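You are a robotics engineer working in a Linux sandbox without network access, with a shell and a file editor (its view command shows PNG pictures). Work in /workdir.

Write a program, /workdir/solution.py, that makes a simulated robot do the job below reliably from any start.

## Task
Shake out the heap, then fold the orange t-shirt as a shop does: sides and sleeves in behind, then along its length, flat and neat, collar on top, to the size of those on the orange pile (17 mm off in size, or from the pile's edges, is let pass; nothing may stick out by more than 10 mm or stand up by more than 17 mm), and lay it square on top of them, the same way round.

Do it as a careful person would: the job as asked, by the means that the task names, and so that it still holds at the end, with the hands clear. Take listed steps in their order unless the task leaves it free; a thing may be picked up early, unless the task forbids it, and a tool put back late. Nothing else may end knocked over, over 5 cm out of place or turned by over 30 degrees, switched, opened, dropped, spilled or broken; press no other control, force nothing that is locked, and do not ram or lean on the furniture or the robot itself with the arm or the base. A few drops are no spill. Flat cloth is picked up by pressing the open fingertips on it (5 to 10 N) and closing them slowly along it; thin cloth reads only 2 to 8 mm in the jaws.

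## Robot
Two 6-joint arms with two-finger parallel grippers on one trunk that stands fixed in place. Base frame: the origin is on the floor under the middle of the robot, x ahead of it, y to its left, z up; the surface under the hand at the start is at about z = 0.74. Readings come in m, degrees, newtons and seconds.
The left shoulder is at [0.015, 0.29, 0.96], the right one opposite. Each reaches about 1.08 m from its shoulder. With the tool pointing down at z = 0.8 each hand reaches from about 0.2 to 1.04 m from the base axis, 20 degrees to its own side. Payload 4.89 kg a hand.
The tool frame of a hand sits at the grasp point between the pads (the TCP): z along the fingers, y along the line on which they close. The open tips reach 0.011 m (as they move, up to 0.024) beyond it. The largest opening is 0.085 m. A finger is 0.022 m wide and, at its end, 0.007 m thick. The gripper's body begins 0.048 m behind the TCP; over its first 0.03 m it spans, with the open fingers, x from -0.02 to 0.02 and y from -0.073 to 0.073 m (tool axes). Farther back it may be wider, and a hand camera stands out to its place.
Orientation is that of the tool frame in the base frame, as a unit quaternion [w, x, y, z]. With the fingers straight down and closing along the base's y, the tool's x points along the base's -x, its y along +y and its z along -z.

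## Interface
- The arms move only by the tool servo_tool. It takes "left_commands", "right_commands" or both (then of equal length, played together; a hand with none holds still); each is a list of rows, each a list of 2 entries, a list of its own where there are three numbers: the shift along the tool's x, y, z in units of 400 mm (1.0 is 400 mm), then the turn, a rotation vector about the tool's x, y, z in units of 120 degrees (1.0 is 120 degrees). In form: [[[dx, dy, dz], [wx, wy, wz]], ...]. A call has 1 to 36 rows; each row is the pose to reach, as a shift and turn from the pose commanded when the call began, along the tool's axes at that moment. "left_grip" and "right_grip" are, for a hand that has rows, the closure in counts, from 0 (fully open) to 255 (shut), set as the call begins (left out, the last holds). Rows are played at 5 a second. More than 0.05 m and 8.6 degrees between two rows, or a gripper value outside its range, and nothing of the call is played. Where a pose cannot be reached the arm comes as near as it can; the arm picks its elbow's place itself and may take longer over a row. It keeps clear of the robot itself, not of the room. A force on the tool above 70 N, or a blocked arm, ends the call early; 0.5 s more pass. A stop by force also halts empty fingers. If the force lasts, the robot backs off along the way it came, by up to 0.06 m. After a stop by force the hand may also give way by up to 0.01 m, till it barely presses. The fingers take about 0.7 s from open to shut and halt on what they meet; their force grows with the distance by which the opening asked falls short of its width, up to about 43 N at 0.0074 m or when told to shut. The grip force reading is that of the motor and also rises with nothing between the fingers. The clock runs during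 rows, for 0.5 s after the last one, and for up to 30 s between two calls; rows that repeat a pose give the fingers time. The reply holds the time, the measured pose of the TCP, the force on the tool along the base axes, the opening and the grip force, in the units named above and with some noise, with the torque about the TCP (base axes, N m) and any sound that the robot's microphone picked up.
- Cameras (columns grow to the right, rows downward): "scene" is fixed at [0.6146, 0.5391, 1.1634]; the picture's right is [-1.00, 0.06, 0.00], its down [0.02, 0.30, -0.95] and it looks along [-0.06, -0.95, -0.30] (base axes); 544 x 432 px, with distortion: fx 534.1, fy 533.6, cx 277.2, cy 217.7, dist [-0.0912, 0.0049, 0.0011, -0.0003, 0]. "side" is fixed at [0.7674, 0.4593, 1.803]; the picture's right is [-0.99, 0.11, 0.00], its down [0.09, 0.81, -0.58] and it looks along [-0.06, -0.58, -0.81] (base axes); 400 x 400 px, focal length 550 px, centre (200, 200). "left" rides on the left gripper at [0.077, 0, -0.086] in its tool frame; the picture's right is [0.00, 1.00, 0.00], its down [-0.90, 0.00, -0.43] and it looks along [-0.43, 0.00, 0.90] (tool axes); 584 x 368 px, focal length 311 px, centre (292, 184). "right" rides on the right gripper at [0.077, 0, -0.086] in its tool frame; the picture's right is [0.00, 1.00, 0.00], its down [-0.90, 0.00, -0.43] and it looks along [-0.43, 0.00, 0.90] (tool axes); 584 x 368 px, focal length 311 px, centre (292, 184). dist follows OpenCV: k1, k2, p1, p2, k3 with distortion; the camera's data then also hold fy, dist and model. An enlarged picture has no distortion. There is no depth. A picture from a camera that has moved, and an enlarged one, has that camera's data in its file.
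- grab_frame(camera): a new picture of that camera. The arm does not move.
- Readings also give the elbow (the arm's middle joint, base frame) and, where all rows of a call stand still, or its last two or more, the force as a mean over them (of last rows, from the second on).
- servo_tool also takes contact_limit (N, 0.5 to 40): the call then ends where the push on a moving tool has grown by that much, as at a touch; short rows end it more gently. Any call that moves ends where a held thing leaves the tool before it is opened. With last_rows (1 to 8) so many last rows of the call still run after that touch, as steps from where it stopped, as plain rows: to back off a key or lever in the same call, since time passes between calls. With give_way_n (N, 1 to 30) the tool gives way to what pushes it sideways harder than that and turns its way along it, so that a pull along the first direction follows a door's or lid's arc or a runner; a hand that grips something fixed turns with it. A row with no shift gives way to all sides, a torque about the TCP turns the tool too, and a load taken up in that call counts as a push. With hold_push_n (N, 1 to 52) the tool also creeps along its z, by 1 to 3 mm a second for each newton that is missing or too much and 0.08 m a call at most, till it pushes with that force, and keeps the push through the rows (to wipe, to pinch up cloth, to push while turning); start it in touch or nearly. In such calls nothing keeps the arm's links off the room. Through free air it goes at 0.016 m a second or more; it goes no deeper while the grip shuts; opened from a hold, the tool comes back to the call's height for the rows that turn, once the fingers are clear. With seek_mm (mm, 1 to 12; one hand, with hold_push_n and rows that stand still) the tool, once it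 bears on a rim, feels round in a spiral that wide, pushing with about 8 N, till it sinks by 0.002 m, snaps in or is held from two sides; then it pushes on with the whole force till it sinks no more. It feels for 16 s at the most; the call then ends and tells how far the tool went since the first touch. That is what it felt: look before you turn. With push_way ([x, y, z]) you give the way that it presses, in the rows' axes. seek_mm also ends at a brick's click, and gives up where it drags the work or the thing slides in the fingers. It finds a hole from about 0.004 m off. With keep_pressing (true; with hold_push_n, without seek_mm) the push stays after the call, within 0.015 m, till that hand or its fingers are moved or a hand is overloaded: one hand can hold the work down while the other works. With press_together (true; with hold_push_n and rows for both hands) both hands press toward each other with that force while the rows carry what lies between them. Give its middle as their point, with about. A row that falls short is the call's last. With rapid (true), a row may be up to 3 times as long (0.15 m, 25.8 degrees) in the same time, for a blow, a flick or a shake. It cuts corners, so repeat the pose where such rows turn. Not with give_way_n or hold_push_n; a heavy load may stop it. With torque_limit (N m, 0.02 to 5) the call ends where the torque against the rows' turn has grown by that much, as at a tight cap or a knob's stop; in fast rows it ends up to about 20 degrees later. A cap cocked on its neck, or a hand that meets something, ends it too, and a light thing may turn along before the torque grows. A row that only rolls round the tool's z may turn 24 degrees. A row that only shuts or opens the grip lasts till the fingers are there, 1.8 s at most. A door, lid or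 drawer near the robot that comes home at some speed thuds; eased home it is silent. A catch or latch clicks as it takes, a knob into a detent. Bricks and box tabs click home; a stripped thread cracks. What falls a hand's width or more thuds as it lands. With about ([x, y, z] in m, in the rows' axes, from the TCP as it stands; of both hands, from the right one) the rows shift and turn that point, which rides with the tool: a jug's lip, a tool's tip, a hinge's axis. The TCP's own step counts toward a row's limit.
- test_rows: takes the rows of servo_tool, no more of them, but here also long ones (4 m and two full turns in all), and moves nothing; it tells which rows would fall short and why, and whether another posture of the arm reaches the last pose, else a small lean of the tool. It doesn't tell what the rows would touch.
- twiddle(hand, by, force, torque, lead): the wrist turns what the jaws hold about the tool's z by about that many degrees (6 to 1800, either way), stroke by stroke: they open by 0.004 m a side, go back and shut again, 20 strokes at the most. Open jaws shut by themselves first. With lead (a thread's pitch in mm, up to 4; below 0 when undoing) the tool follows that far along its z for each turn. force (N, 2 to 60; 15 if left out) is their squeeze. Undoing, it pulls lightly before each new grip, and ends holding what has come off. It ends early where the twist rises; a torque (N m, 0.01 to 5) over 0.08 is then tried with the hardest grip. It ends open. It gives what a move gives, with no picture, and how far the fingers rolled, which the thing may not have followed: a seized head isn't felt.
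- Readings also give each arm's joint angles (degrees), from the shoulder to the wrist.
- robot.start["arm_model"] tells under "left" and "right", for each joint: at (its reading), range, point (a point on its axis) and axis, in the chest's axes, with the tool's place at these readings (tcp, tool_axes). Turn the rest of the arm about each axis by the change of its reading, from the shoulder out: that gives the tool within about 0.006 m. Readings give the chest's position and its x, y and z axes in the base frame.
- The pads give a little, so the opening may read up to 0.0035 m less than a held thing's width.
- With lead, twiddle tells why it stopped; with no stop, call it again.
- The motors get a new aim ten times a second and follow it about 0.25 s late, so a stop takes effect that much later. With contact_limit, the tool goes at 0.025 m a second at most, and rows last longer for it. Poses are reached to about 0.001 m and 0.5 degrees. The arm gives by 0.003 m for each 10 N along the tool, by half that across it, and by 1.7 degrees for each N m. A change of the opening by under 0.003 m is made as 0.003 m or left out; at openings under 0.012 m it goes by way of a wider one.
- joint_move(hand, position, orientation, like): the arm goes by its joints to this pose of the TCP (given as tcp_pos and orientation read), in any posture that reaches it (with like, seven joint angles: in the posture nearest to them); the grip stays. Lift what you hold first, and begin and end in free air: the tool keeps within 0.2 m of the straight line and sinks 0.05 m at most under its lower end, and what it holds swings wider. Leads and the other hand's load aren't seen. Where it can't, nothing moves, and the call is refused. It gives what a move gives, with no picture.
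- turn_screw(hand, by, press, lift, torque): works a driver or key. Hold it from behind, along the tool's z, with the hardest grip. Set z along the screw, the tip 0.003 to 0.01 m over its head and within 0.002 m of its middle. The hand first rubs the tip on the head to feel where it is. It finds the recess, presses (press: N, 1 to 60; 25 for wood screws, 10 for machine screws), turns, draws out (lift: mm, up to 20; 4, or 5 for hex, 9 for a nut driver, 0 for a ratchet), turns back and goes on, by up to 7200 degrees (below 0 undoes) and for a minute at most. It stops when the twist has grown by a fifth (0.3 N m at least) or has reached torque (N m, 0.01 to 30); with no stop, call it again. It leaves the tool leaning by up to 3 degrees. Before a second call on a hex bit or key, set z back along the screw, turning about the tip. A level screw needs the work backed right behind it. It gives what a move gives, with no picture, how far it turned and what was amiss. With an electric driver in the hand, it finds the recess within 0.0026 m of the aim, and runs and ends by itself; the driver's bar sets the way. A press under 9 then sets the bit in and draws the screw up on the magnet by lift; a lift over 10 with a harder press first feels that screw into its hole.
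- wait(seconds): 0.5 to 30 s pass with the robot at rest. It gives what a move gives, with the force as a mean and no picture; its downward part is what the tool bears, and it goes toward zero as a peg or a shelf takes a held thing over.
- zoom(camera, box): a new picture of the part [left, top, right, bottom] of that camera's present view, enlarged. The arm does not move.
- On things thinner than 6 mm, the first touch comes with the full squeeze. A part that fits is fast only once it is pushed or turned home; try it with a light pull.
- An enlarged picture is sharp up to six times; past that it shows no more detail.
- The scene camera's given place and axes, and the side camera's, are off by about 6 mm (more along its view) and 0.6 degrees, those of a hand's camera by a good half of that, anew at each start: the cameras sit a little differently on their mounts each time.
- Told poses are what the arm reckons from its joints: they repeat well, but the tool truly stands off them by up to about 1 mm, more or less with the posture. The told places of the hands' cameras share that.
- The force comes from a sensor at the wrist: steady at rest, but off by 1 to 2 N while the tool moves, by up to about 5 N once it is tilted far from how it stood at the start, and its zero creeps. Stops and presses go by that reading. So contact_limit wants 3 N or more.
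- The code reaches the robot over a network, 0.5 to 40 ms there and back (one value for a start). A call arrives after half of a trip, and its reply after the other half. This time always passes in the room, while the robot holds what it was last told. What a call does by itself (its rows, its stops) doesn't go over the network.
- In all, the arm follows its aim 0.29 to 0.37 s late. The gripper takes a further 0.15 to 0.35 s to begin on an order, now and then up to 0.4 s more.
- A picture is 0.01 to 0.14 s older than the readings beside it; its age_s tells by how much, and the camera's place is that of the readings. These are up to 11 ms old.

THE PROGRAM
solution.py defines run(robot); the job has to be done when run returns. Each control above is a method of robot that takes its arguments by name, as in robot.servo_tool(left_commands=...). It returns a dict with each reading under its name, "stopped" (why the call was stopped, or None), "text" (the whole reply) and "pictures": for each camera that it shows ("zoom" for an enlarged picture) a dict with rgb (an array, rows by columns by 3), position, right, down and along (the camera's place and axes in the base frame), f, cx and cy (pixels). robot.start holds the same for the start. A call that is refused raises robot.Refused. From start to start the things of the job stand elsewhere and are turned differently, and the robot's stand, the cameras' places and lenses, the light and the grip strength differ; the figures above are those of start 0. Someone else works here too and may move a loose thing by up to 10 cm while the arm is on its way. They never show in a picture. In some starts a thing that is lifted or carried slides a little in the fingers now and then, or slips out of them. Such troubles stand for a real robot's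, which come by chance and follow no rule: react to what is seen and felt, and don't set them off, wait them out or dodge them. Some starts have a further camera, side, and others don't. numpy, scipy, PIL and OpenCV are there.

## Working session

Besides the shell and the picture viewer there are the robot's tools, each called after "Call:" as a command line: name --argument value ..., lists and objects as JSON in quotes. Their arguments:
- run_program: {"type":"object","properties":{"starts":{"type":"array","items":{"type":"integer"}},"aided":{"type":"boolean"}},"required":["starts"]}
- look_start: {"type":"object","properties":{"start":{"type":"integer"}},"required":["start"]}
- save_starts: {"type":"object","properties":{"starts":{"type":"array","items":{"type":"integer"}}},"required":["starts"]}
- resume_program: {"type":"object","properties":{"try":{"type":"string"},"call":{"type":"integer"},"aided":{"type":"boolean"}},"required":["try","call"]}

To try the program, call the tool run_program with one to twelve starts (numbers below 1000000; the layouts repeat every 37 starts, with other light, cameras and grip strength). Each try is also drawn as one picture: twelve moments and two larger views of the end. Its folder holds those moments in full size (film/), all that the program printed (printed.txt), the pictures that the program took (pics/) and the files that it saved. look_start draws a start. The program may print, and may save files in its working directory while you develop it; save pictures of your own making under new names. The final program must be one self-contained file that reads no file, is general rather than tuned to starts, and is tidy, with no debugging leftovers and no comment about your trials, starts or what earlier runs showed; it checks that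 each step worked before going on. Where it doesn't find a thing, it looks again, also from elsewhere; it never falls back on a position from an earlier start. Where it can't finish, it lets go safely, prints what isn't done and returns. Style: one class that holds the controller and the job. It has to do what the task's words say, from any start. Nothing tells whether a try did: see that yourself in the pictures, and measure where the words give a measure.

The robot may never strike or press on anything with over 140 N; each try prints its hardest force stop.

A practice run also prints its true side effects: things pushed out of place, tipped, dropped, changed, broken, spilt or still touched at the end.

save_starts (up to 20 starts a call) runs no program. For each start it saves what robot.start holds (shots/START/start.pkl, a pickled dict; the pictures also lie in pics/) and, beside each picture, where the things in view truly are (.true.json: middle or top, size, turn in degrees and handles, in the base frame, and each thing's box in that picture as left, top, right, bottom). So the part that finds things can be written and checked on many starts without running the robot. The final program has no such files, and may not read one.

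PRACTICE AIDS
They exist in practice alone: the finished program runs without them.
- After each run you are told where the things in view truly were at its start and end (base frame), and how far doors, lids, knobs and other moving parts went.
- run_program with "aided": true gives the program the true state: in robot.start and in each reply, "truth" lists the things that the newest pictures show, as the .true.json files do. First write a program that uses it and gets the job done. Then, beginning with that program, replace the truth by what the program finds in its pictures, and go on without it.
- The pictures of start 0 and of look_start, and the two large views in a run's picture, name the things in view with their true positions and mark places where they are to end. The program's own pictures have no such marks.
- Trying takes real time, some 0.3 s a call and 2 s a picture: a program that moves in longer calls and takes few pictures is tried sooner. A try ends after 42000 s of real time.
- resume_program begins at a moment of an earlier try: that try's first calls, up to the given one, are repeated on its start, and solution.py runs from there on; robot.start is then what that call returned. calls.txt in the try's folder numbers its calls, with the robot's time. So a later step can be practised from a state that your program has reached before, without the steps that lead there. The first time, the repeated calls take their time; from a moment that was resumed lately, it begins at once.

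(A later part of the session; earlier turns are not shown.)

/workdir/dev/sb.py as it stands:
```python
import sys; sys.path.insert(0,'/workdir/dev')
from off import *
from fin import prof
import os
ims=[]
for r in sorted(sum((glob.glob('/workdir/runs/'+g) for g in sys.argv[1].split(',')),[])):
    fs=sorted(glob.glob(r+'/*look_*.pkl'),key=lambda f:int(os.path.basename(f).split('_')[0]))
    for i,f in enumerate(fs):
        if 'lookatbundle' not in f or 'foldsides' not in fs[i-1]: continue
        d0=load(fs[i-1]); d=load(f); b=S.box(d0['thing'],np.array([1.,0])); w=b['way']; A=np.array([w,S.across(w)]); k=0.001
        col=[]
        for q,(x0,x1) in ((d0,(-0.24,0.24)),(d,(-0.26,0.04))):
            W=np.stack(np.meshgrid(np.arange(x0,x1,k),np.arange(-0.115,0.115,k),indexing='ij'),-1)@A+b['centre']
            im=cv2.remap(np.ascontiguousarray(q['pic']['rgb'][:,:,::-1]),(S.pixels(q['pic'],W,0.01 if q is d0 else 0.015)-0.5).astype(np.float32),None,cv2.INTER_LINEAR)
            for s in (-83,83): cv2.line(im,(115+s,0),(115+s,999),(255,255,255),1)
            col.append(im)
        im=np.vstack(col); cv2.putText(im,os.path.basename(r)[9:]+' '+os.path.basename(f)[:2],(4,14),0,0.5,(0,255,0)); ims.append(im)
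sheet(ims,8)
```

```bash
cd /workdir; sed -i 's/(d,(-0.04,0.26))/(d,(-0.26,0.04))/' dev/sb.py; sed -i 's/b=S.box(t,np.array(\[1.,0\]))/b=S.box(t,np.array([-1.,0]))/' dev/sq.py; python3 dev/sq.py '016_*'; python3 dev/sb.py '016_*'; cp /tmp/a.png /tmp/b.png; python3 dev/ends4.py '016_*'
```

```text
016_start33 20_ bundle -1 -11 body -14 jut 2
     26_look_putonpile True fold [16.  5.] off 16 jut 2 dl 9 dw 17 emblem 0.03
     30_look_putonpile True fold [16.  5.] off 17 jut 3 dl 14 dw 17 emblem 0.03
016_start34 20_ bundle 0 -25 body -24 jut 1
     26_look_putonpile True fold [4. 0.] off 9 jut 1 dl 8 dw -14 emblem 0.03
     30_look_putonpile False fold [ 3. -1.] off 18 jut 2 dl 19 dw -11 emblem 0.03
016_start35 20_ bundle 4 -11 body -17 jut 4
     26_look_putonpile True fold [12.  8.] off 5 jut 9 dl 8 dw 2 emblem 0.03
     30_look_putonpile True fold [14.  6.] off 8 jut 9 dl 12 dw 2 emblem 0.03
016_start36 20_ bundle 9 -15 body -25 jut 3
     26_look_putonpile False fold [18. 11.] off 8 jut 7 dl 11 dw 7 emblem 0.03
016_start36 31_ bundle -35 0 body -11 jut 4
016_start54 20_ bundle -3 -16 body -15 jut 1
     26_look_putonpile True fold [11. -0.] off 6 jut 3 dl 5 dw -9 emblem 0.03
     30_look_putonpile True fold [15.  2.] off 6 jut 2 dl 9 dw -11 emblem 0.03
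016_start55 20_ bundle 2 -20 body -21 jut 1
     26_look_putonpile True fold [5. 4.] off 8 jut 2 dl 10 dw -11 emblem 0.03
     30_look_putonpile True fold [2. 4.] off 15 jut 1 dl 19 dw -11 emblem 0.03
016_start33 w [164 176 185 198 194] | -114 117  -89 109 box 235 201 turn 4.1 jut 3 top [36]
016_start34 w [163 168 170 172 170] | -129 111  -85 88 box 241 174 turn -0.2 jut 2 top [36]
016_start35 w [161 169 179 180 170] | -117 118  -93 89 box 235 185 turn 0.5 jut 9 top [36]
016_start36 w [167 174 181 191 170] | -113 119  -97 94 box 233 191 turn -1.6 jut 7 top [40]
016_start54 w [160 165 169 171 171] | -118 113  -85 86 box 230 173 turn 0.7 jut 2 top [39]
016_start55 w [162 168 171 173 172] | -127 114  -85 88 box 241 174 turn -0.3 jut 1 top [38]
```

View /tmp/b.png

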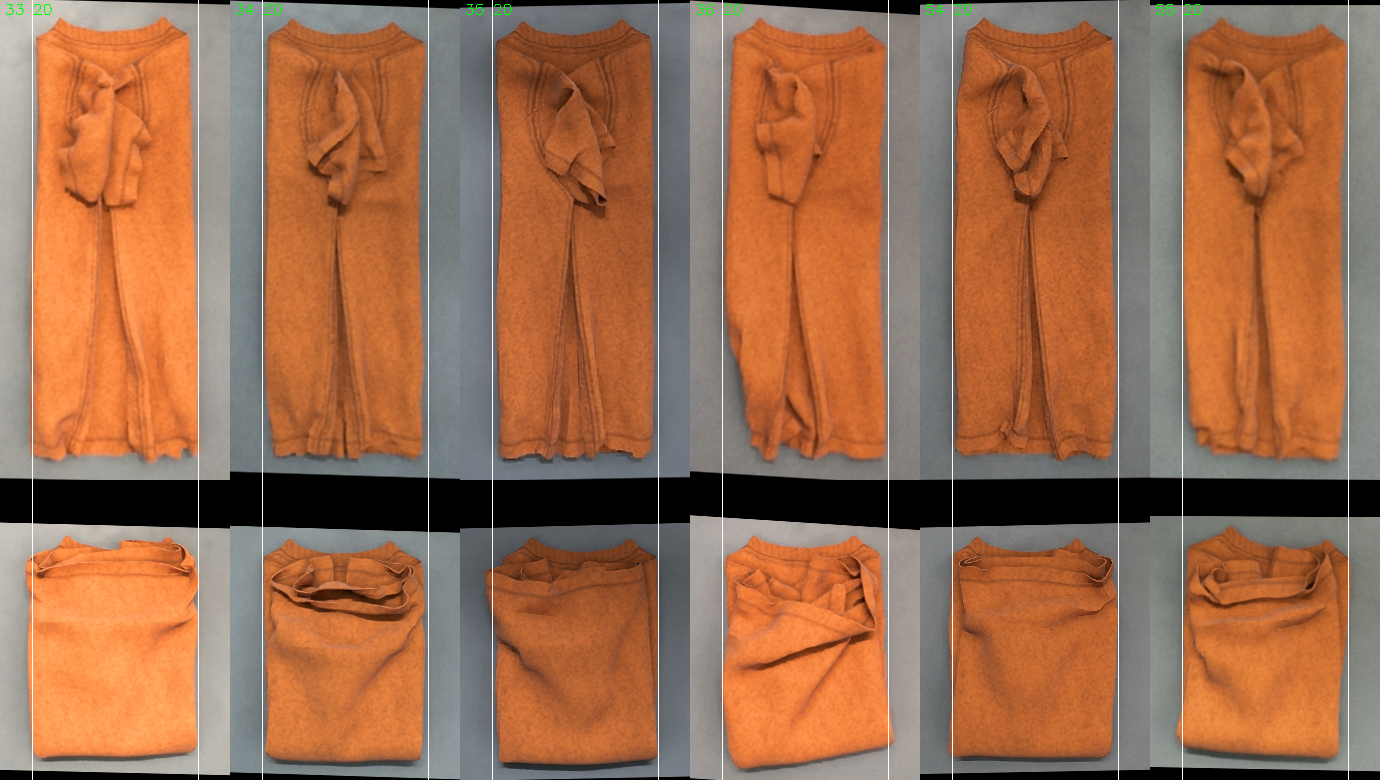

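View /tmp/a.png

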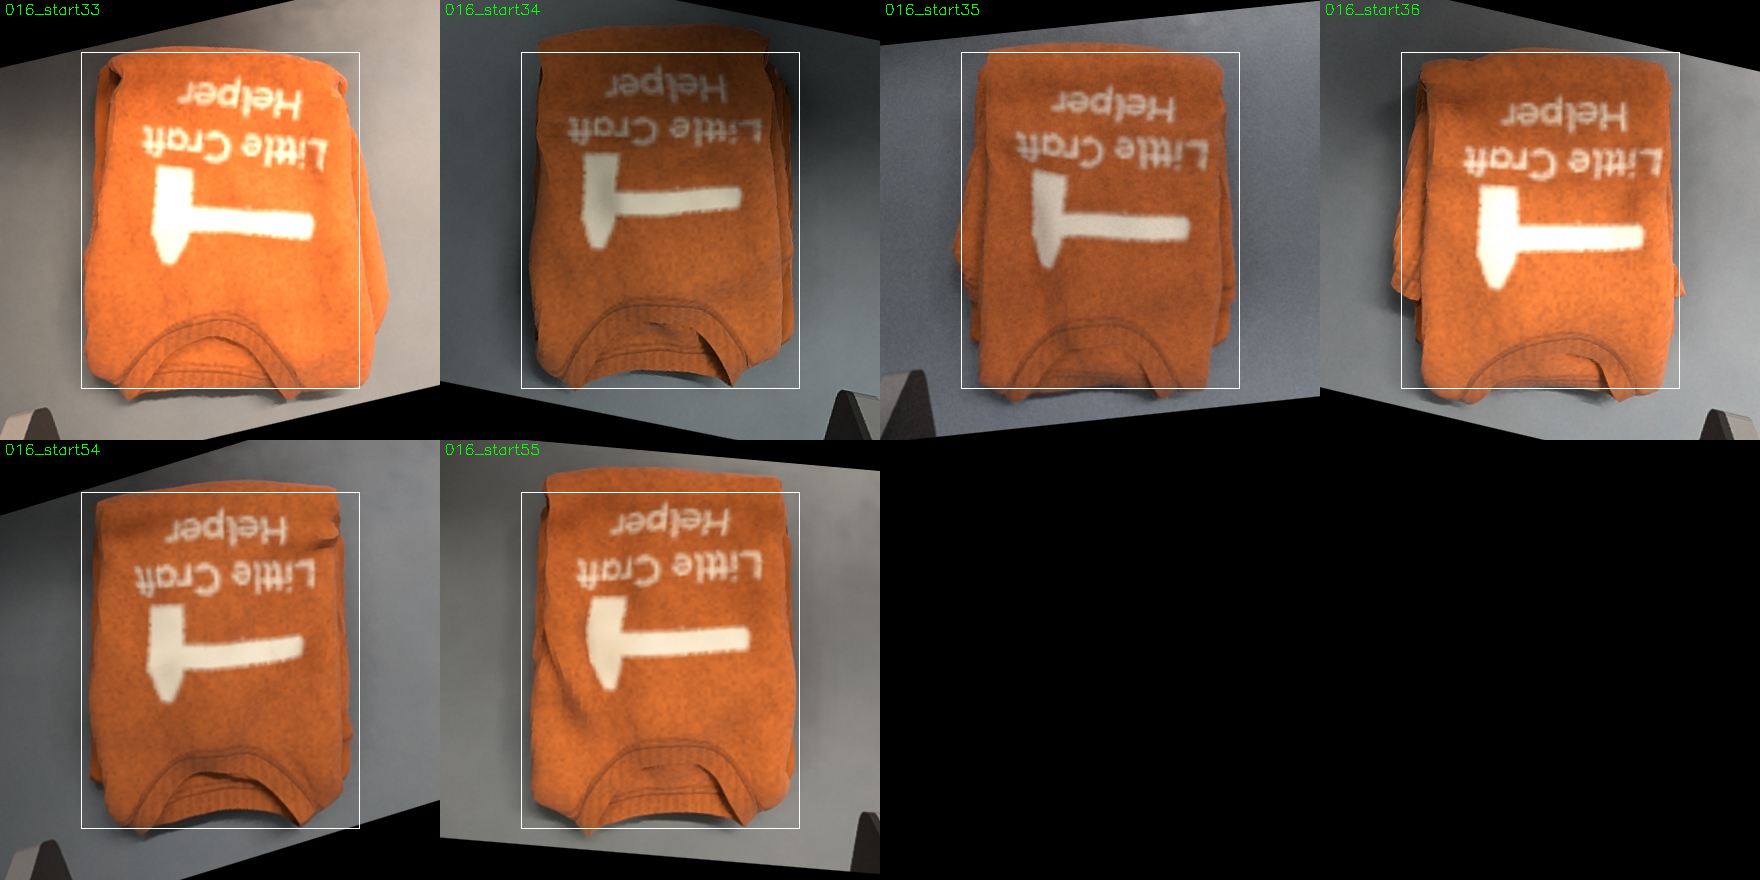

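```bash
cd /workdir; ls; ls src dev; wc -l src/*.py; cat build.sh
```

```text
build.sh
dev
pics
runs
shots
solution.py
src
start0
dev:
base.py
c2.py
common.py
e1.py
e2.py
e3.py
e4.py
e5.py
e6.py
e7.py
ed.py
emb.py
ends.py
ends2.py
ends3.py
ends4.py
fin.py
hm.py
kin.py
kinpart.py
l8.py
looks.py
mock.py
off.py
pairs.py
per.py
prof.py
sb.py
seq.py
sim.py
sq.py
st.py
stages.py
vis.py

src:
devtail.py
main.py
main_012.py
main_013.py
main_014.py
main_015.py
x1.py
x2.py
x3.py
x4.py
x5.py
    56 src/devtail.py
  1079 src/main.py
   887 src/main_012.py
  1007 src/main_013.py
  1046 src/main_014.py
  1070 src/main_015.py
     5 src/x1.py
    33 src/x2.py
    27 src/x3.py
    21 src/x4.py
    12 src/x5.py
  5243 total
#!/bin/sh
cd /workdir; if [ -n "$1" ]; then cat src/main.py src/devtail.py src/$1.py > solution.py; else cp src/main.py solution.py; fi
```

```bash
cd /workdir; sed -n 1,420p src/main_015.py
```

```text
"""Shake out an orange t-shirt, fold it as a shop does and lay it on the orange pile.

A hand's pose is [x, y, height, yaw, lean x, lean y]: the place of the shut fingertips with their
height over the table, the turn about the vertical (at 0 the jaws close along y) and the way in
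which the hand's body leans, in degrees. A track is a list of such poses. An outline is a
counter-clockwise ring of points in the base frame's x and y, 2 mm apart.
"""
import itertools

import cv2
import numpy as np
from scipy.ndimage import gaussian_filter, gaussian_filter1d, maximum_filter1d, median_filter
from scipy.optimize import minimize
from scipy.spatial.distance import cdist
from scipy.spatial.transform import Rotation

HANDS = ('left', 'right')
TABLE = 0.74
FINGERTIP = 0.023                               # shut fingertips beyond the TCP
CAMERA = np.array([0.077, 0.0, -0.086])         # hand camera in the tool frame
FULL_OPENING = 0.085
SHOULDER = {'left': np.array([0.06, 0.42, 0.96]), 'right': np.array([0.06, -0.42, 0.96])}
UPPER_ARM, FOREARM = 0.425, 0.392
SPACING = 0.002                                 # between the points of an outline
SHIRT_WIDTH, SHIRT_LENGTH = 0.32, 0.44          # body of the shirt, lying flat
WORK_X = 0.59                                   # how far ahead the shirt is folded
OFF_SIZE, STICK_OUT, STAND_UP = 0.017, 0.010, 0.017
SPREAD = 0.018                                  # by how much a bundle widens when it is hung and laid
PATIENCE = 1200                                 # seconds after which no new attempt is begun


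class ShirtFolder:
    """The controller of both arms and the job that they do."""

    def __init__(self, robot):
        self.robot = robot
        self.state = robot.start
        self.yaw = dict.fromkeys(HANDS, 0.0)
        self.camera_turn = dict.fromkeys(HANDS)
        self.wall = -0.55
        self.pile = None
        self.work = None
        self.shirt_place = None
        self.shaken = False
        self.last_held = []

    # ------------------------------------------------------------------ plane geometry

    @staticmethod
    def unit(vector):
        return vector / np.linalg.norm(vector)

    @staticmethod
    def across(vector):
        """The vector turned a quarter turn to the left."""
        return np.array([-vector[1], vector[0]])

    @staticmethod
    def heading(degrees):
        return np.array([np.cos(np.radians(degrees)), np.sin(np.radians(degrees))])

    @staticmethod
    def angle(vector, start=(1.0, 0.0)):
        """Degrees from start to vector, counter-clockwise."""
        return np.degrees(np.arctan2(start[0] * vector[1] - start[1] * vector[0], np.dot(start, vector)))

    @staticmethod
    def line_through(points):
        """A point and the direction of the line that fits the points, outliers aside."""
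        fit = cv2.fitLine((points * 1000).astype(np.float32), cv2.DIST_HUBER, 2, 0.01, 0.01).ravel()
        return fit[2:].astype(float) / 1000, fit[:2].astype(float)

    @staticmethod
    def crossing(first, second):
        along = np.linalg.solve(np.stack([first[1], -second[1]], 1), second[0] - first[0])
        return first[0] + along[0] * first[1]

    @staticmethod
    def middle(outline):
        moments = cv2.moments(outline.astype(np.float32))
        return np.array([moments['m10'], moments['m01']]) / moments['m00']

    @staticmethod
    def depths(thing, points):
        """How far inside a thing's outline the points of a grid lie."""
        ring = thing['outline'].astype(np.float32)
        return np.array([[cv2.pointPolygonTest(ring, tuple(point), True) for point in row] for row in points])

    def rim(self, outline, through, way):
        """The outline's farthest point along way on the line through the given point."""
        aside = np.abs((outline - through) @ self.across(way))
        near = outline[aside <= aside.min() + 1.5 * SPACING]
        return through + way * ((near - through) @ way).max()

    # ------------------------------------------------------------------ model of the arms

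    def pose(self, place, height, closing=None, lean=(0.0, 0.0)):
        """A pose whose jaws close along the given direction."""
        yaw = 0.0 if closing is None else self.angle(closing, (0.0, 1.0))
        return np.array([*place, height, yaw, *lean])

    @staticmethod
    def frame(pose):
        """The TCP's place and the tool's axes at a pose."""
        turn = (Rotation.from_rotvec([-pose[5], pose[4], 0.0], degrees=True)
                * Rotation.from_euler('z', pose[3], degrees=True))
        axes = turn.as_matrix() * [-1.0, 1.0, -1.0]
        return np.array([pose[0], pose[1], TABLE + 0.002 + pose[2]]) - FINGERTIP * axes[:, 2], axes

    def measured_frame(self, hand):
        axes = Rotation.from_quat(np.roll(self.state[hand + '_orientation'], -1)).as_matrix()
        return np.array(self.state[hand + '_tcp_pos'], float), axes

    def measured_pose(self, hand):
        tcp, axes = self.measured_frame(hand)
        tip, body = tcp + FINGERTIP * axes[:, 2], -axes[:, 2]
        lean = body[:2] / np.sinc(np.arccos(min(1.0, body[2])) / np.pi)
        upright = Rotation.from_rotvec([lean[1], -lean[0], 0.0]).apply(axes[:, 1])
        yaw = self.yaw[hand] + self.angle(upright[:2], self.heading(self.yaw[hand] + 90))
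        return np.array([tip[0], tip[1], tip[2] - TABLE - 0.002, yaw, *np.degrees(lean)])

    def arm(self, hand, pose):
        """The room that is left at a pose, in m, and balls that cover the arm."""
        tcp, axes = self.frame(pose)
        side, shoulder, fingers = (1 if hand == 'right' else -1), SHOULDER[hand], axes[:, 2]
        wrist = tcp - 0.242 * fingers
        way = (wrist - shoulder)[:2]
        pan = self.angle(way) - side * np.degrees(np.arcsin(min(1.0, 0.134 / np.linalg.norm(way))))
        ahead = np.append(self.heading(pan), 0.0)
        inward = side * np.array([-ahead[1], ahead[0], 0.0])
        link = self.unit(side * np.cross(fingers, inward))
        joint = wrist - 0.1 * link - 0.127 * inward
        out, up = (joint - shoulder) @ ahead, joint[2] - shoulder[2]
        span = np.hypot(out, up)
        bend = (UPPER_ARM ** 2 + span ** 2 - FOREARM ** 2) / (2 * UPPER_ARM * span)
        lift = np.arctan2(up, out) + np.arccos(np.clip(bend, -1, 1))
        elbow = shoulder + UPPER_ARM * (np.cos(lift) * ahead + [0.0, 0.0, np.sin(lift)])
        camera, knuckles = tcp + axes @ CAMERA, tcp - 0.06 * fingers
        starts, ends, radii = map(np.array, zip(
            (shoulder + 0.138 * inward, elbow + 0.138 * inward, 0.055),
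            (elbow + 0.15 * inward, elbow, 0.06),
            (elbow, joint, 0.042),
            (joint - 0.02 * inward, joint + 0.127 * inward, 0.045),
            (joint + 0.127 * inward - 0.02 * link, wrist, 0.045),
            (wrist - 0.02 * fingers, tcp - 0.11 * fingers, 0.045),
            (camera, camera - 0.01 * fingers, 0.028),
            (knuckles - 0.04 * axes[:, 1], knuckles + 0.04 * axes[:, 1], 0.025),
            (knuckles, tcp + 0.01 * fingers, 0.02)))
        balls = (starts[:, None] + np.linspace(0, 1, 10)[:, None] * (ends - starts)[:, None]).reshape(-1, 3)
        radii = np.repeat(radii, 10)
        roll = np.degrees(np.arctan2(np.cross(axes[:, 0], link) @ fingers, -link @ axes[:, 0]))
        roll += 360 * np.round((pan - pose[3] - roll) / 360)
        room = {'reach': UPPER_ARM + FOREARM - span, 'roll': (180 - abs(roll)) / 500,
                'wall': (balls[:, 1] - radii).min() - self.wall,
                'table': (balls[:-10, 2] - radii[:-10]).min() - TABLE}
        return room, balls, radii

    def margins(self, poses):
        """The room that the arms have at their poses: to each other, then to each of their limits."""
        (left, left_balls, left_radii), (right, right_balls, right_radii) = (
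            self.arm(hand, poses[hand]) for hand in HANDS)
        gaps = cdist(left_balls, right_balls) - left_radii[:, None] - right_radii
        return np.array([gaps.min(), *left.values(), *right.values()])

    def room(self, poses):
        """The least room that the arms have, with a limit that is kept counting for more."""
        gap, *limits = self.margins(poses)
        return min(gap, min(limits) + 0.03 if min(limits) > 0 else min(limits))

    def eased(self, poses, pinching=False):
        """The poses of both hands, leaned as little as it takes to give both arms room."""
        def leaned(change):
            result = {}
            for hand, lean in zip(HANDS, change.reshape(2, 2)):
                way = self.heading(poses[hand][3])
                result[hand] = poses[hand] + [0, 0, 0, 0, *(way * (way @ lean) if pinching else lean)]
            return result

        def cost(change):
            margins = self.margins(leaned(change))
            return change @ change / 10 + sum(weight * np.sum(np.minimum(margins - wanted, 0) ** 2)
                                              for wanted, weight in ((0.02, 6e5), (0.008, 3e7)))

        if self.margins(poses).min() > 0.015:
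            return poses
        return leaned(minimize(cost, np.zeros(4), method='SLSQP', bounds=[(-45, 45)] * 4,
                               options={'maxiter': 25, 'ftol': 0.05}).x)

    def leaned(self, hand, pose, only=None):
        """The pose, leaned as far as it takes to be in reach and off the wall (along only, if given)."""
        pose = np.array(pose, float)
        for _ in range(45):
            room = self.arm(hand, pose)[0]
            if room['reach'] < 0.012:
                way = self.unit(SHOULDER[hand][:2] - pose[:2])
            elif room['wall'] < 0.03:
                way = np.array([0.0, 1.0])
            else:
                break
            lean = pose[4:] + 2 * (way if only is None else only * np.sign(way @ only))
            if np.linalg.norm(lean) > (62 if only is None else 32):
                break
            pose[4:] = lean
        return pose

    def raised(self, poses, by):
        """The poses of one or both hands, raised and leaned as it then takes to give the arms room."""
        poses = {hand: self.leaned(hand, pose + [0, 0, by, 0, 0, 0]) for hand, pose in poses.items()}
        return self.eased(poses) if len(poses) == 2 else poses

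    def plan(self, first, second):
        """Share two tracks, each begun with a pinch, between the hands. Gives the way and its room."""
        def rated(way):
            shares = np.linspace(0, 1, 4 if len(way) < 9 else 2)[:-1]
            room = min(map(self.room, [{hand: a[hand] + (b[hand] - a[hand]) * share for hand in HANDS}
                                       for a, b in zip(way, way[1:]) for share in shares] + way[-1:]))
            effort = sum(max(abs(poses[hand][3]) for poses in way) + 4 * np.linalg.norm(way[0][hand][4:])
                         for hand in HANDS)
            return min(room, 0.04) - 3e-5 * effort, way, room

        options = []
        for tracks in ((first, second), (second, first)):
            choices = []
            for hand, track in zip(HANDS, tracks):
                pinch = self.leaned(hand, track[0], self.heading(track[0][3]))
                track = np.array([pinch] + [self.leaned(hand, pose) for pose in track[1:]])
                turned = [track + [0, 0, 0, turn, 0, 0] for turn in (-360, -180, 0, 180, 360)]
                choices.append([track for track in turned if np.abs(track[:, 3]).max() < 200])
            options += [rated([dict(zip(HANDS, poses)) for poses in zip(*pair)])
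                        for pair in itertools.product(*choices)]
        options.sort(key=lambda option: -option[0])
        best = options[0]
        for _, way, _ in options[:3]:
            if best[2] < 0.012:
                eased = [self.eased(poses, pinching=poses is way[0]) for poses in way]
                best = max(best, rated(eased), key=lambda option: option[0])
        return best[1:]

    # ------------------------------------------------------------------ moving

    def steps(self, waypoints, speed=0.046, start=None):
        """Poses of the moving hands, one for each row, from where they are through the waypoints."""
        here = start or self.here([hand for hand in HANDS if any(hand in way for way in waypoints)])
        rows = []
        for waypoint in waypoints:
            change = {hand: waypoint.get(hand, pose) - pose for hand, pose in here.items()}
            count = int(max(1, *(np.ceil(max(np.linalg.norm(by[:3]) / speed,
                                             (abs(by[3]) + np.linalg.norm(by[4:])) / 8))
                                 for by in change.values())))
            rows += [{hand: here[hand] + change[hand] * (row + 1) / count for hand in here}
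                     for row in range(count)]
            here = rows[-1]
        return rows

    def play(self, rows, opening=None, **options):
        """Play rows of poses. False if the robot stopped on the way."""
        for first in range(0, len(rows), 36):
            part, order = rows[first:first + 36], dict(options)
            for hand in part[0]:
                tcp, axes = self.measured_frame(hand)
                order[hand + '_commands'] = [
                    [(axes.T @ (place - tcp) / 0.4).tolist(),
                     (Rotation.from_matrix(axes.T @ turn).as_rotvec(degrees=True) / 120).tolist()]
                    for place, turn in (self.frame(row[hand]) for row in part)]
                if opening is not None:
                    order[hand + '_grip'] = round(255 * (1 - opening / FULL_OPENING))
                self.yaw[hand] = (self.measured_pose(hand)[3] + part[-1][hand][3]) / 2
            self.state = self.robot.servo_tool(**order)
            for hand in part[0]:
                self.yaw[hand] = self.measured_pose(hand)[3]
            if self.state['stopped']:
                return False
        return True

    def move(self, *waypoints, speed=0.046, rest=0, **options):
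        rows = self.steps(waypoints, speed)
        return self.play(rows + rows[-1:] * rest, **options)

    def here(self, hands=HANDS, up=0.0):
        return {hand: self.measured_pose(hand) + [0, 0, up, 0, 0, 0] for hand in hands}

    def aside(self, hand):
        """A pose at which the hand is out of the other's way."""
        return self.leaned(hand, self.pose((0.47, 0.38 if hand == 'left' else -0.33), 0.3))

    def travel(self, goal, opening=None):
        """Bring empty hands to the goal by the simplest way that keeps the arms apart."""
        for _ in range(3):
            here = self.here()
            goal = {**here, **goal}
            aside = {hand: self.aside(hand) for hand in HANDS}
            routes = [[goal]] + [[{hand: goal[hand]}, goal] for hand in HANDS]
            for leave in [{hand: aside[hand]} for hand in HANDS] + [aside]:
                routes += [[leave, goal]] + [[leave, {hand: goal[hand]}, goal] for hand in HANDS]
            routes += [[{hand: aside[hand]}, aside, {last: goal[last]}, goal] for hand in HANDS for last in HANDS]
            enough = min(0.035, self.room(here) - 0.003, self.room(goal) - 0.003)
            best = (-np.inf, None)
            for route in routes:
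                rows = [{hand: self.leaned(hand, pose) for hand, pose in row.items()}
                        for row in self.steps(route, 0.04)]
                best = max(best, (min(map(self.room, rows)), rows[:-1]), key=lambda option: option[0])
                if best[0] >= enough:
                    break
            if self.move(*best[1], goal, speed=0.047, rest=1, opening=opening):
                return
            self.move(self.here(up=0.04))
        raise RuntimeError('the arms cannot get to where they are needed')

    def holding(self, hands=HANDS):
        return [hand for hand in hands if 0.0007 < self.state[hand + '_opening'] < 0.02]

    def pinch(self, poses, opening, shirt, hover=0.11):
        """Press the open fingertips on the cloth and shut them. False unless every hand holds."""
        def over(by):
            return {hand: pose + [0, 0, by, 0, 0, 0] for hand, pose in poses.items()}

        self.travel(self.raised(poses, hover), opening)
        if not all(self.still_there(hand, pose[:2], shirt) for hand, pose in poses.items()):
            return False
        unstopped = self.move(over(0.05))
        free = {hand: self.state[hand + '_ft_force'][2] for hand in poses}
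        unstopped = unstopped and self.move(over(0.014)) and self.move(poses, rest=2, hold_push_n=7)
        for _ in range(4):
            if unstopped and any(self.state[hand + '_ft_force'][2] - free[hand] < 3 for hand in poses):
                unstopped = self.play([self.here(poses)] * 4, hold_push_n=7)
        if unstopped:
            self.play([self.here(poses)] * 2, opening=0.0, hold_push_n=7)
            if len(self.holding(poses)) == len(poses):
                return True
        self.let_go(poses)
        return False

    def carry(self, *waypoints, **options):
        """Move the held cloth. False if a hand lost it or did not get there."""
        goal = waypoints[-1]
        return (self.move(*waypoints, **options) and len(self.holding(goal)) == len(goal)
                and all(np.linalg.norm((pose - goal[hand])[:3]) < 0.02 for hand, pose in self.here(goal).items()))

    def let_go(self, hands=HANDS):
        """Open the fingers a little, draw them out of the cloth along themselves and rise."""
        here = self.here(hands)
        out = {hand: pose - [*(0.03 * self.frame(pose)[1][:, 2]), 0, 0, 0] for hand, pose in here.items()}
        self.play([here], opening=0.026)
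        self.play(self.steps([out], 0.011) + self.steps([self.raised(out, 0.08)], start=out), opening=0.05)

    # ------------------------------------------------------------------ seeing

    def picture(self, hand, box=None):
        """A picture of a hand's camera, with the camera's axes corrected."""
        if box is None:
            picture = self.robot.grab_frame(camera=hand)['pictures'][hand]
        else:
            picture = self.robot.zoom(camera=hand, box=box)['pictures']['zoom']
        axes = np.array([picture['right'], picture['down'], picture['along']], float)
        if self.camera_turn[hand] is not None:
            tool = self.measured_frame(hand)[1]
            axes = Rotation.from_rotvec(tool @ self.camera_turn[hand]).apply(axes)
        return {'rgb': picture['rgb'], 'place': np.array(picture['position'], float), 'axes': axes,
                'f': picture['f'], 'centre': np.array([picture['cx'], picture['cy']])}

    @staticmethod
    def pixels(picture, points, height):
        points = np.concatenate([points, np.full(points.shape[:-1] + (1,), TABLE + height)], -1)
        rays = (points - picture['place']) @ picture['axes'].T
        return picture['centre'] + picture['f'] * rays[..., :2] / rays[..., 2:]

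    @staticmethod
    def places(picture, pixels, height):
        rays = np.c_[(pixels - picture['centre']) / picture['f'], np.ones(len(pixels))] @ picture['axes']
        return picture['place'][:2] + rays[:, :2] * (TABLE + height - picture['place'][2]) / rays[:, 2:]

    @staticmethod
    def grid(centre, half, step):
        ticks = np.arange(-half, half + step / 2, step)
        return np.stack(np.meshgrid(centre[0] + ticks, centre[1] + ticks, indexing='ij'), -1)

    def sample(self, picture, layer, points, height):
        """The values of a layer of the picture at a grid of points; nan outside the picture."""
        pixels = (self.pixels(picture, points, height) - 0.5).astype(np.float32)
        return cv2.remap(layer.astype(np.float32), pixels, None, cv2.INTER_LINEAR, borderValue=np.nan)

    @staticmethod
    def orange(picture):
        """How orange each pixel is, against the grey of the room: over 0 on the cloth."""
        rgb = cv2.GaussianBlur(picture['rgb'].astype(np.float32), (0, 0), 0.7)
        pale = ((rgb[..., 0] - rgb[..., 2]) < 0.16 * rgb.sum(2)) & (rgb.sum(2) > 120)
        grey = np.median(rgb[pale], axis=0) if pale.sum() > 500 else np.ones(3)
        red, green, blue = np.moveaxis(rgb * grey.mean() / grey, 2, 0)
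        total = red + green + blue + 20
        return np.minimum((red - blue) / total - 0.24, (red - 1.25 * green) / total)

    @staticmethod
    def brightness(picture):
        return np.log(picture['rgb'].sum(2, dtype=np.float32) + 10)

    def things(self, picture, height):
        """The orange things in a picture, each with its outline and the points of its white print."""
        tint, bright = (cv2.resize(layer, None, fx=2, fy=2)
                        for layer in (self.orange(picture), self.brightness(picture)))
        cloth = (tint > 0).astype(np.uint8)
        reach = int(0.07 * picture['f'] / (picture['place'][2] - TABLE)) | 1
        gaps = cv2.morphologyEx(cloth, cv2.MORPH_CLOSE, np.ones((reach, reach))) > cloth
        beside = cv2.dilate(cloth, np.ones((reach, reach))) > (cloth | gaps)
        if beside.any():
            pale = gaps & ((tint > -0.14) | (bright > np.percentile(bright[beside], 90) + 0.2))
            pale = cv2.morphologyEx(pale.astype(np.uint8), cv2.MORPH_OPEN, np.ones((reach // 8 + 4,) * 2))
            cloth |= cv2.dilate(pale, np.ones((5, 5))) & gaps
        found = []
        for ring in cv2.findContours(cloth, cv2.RETR_EXTERNAL, cv2.CHAIN_APPROX_NONE)[0]:
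            outline = self.places(picture, (ring[:, 0] + 0.5) / 2, height)
            area = cv2.contourArea(outline.astype(np.float32), True)
            if abs(area) < 0.006:
                continue
            filled = cv2.drawContours(np.zeros_like(cloth), [ring], 0, 1, -1) > 0
            white = filled & (tint < 0) & (bright > np.median(bright[filled & (tint > 0)]) + 0.1)
            thickest = cv2.minMaxLoc(cv2.distanceTransform(white.astype(np.uint8), cv2.DIST_L2, 3))[3]
            patches = cv2.connectedComponents(white.astype(np.uint8))[1]
            emblem = patches == patches[thickest[::-1]]
            white_places, emblem_places = (self.places(picture, (np.argwhere(mask)[::4, ::-1] + 0.5) / 2, height)
                                           for mask in (white, emblem))
```

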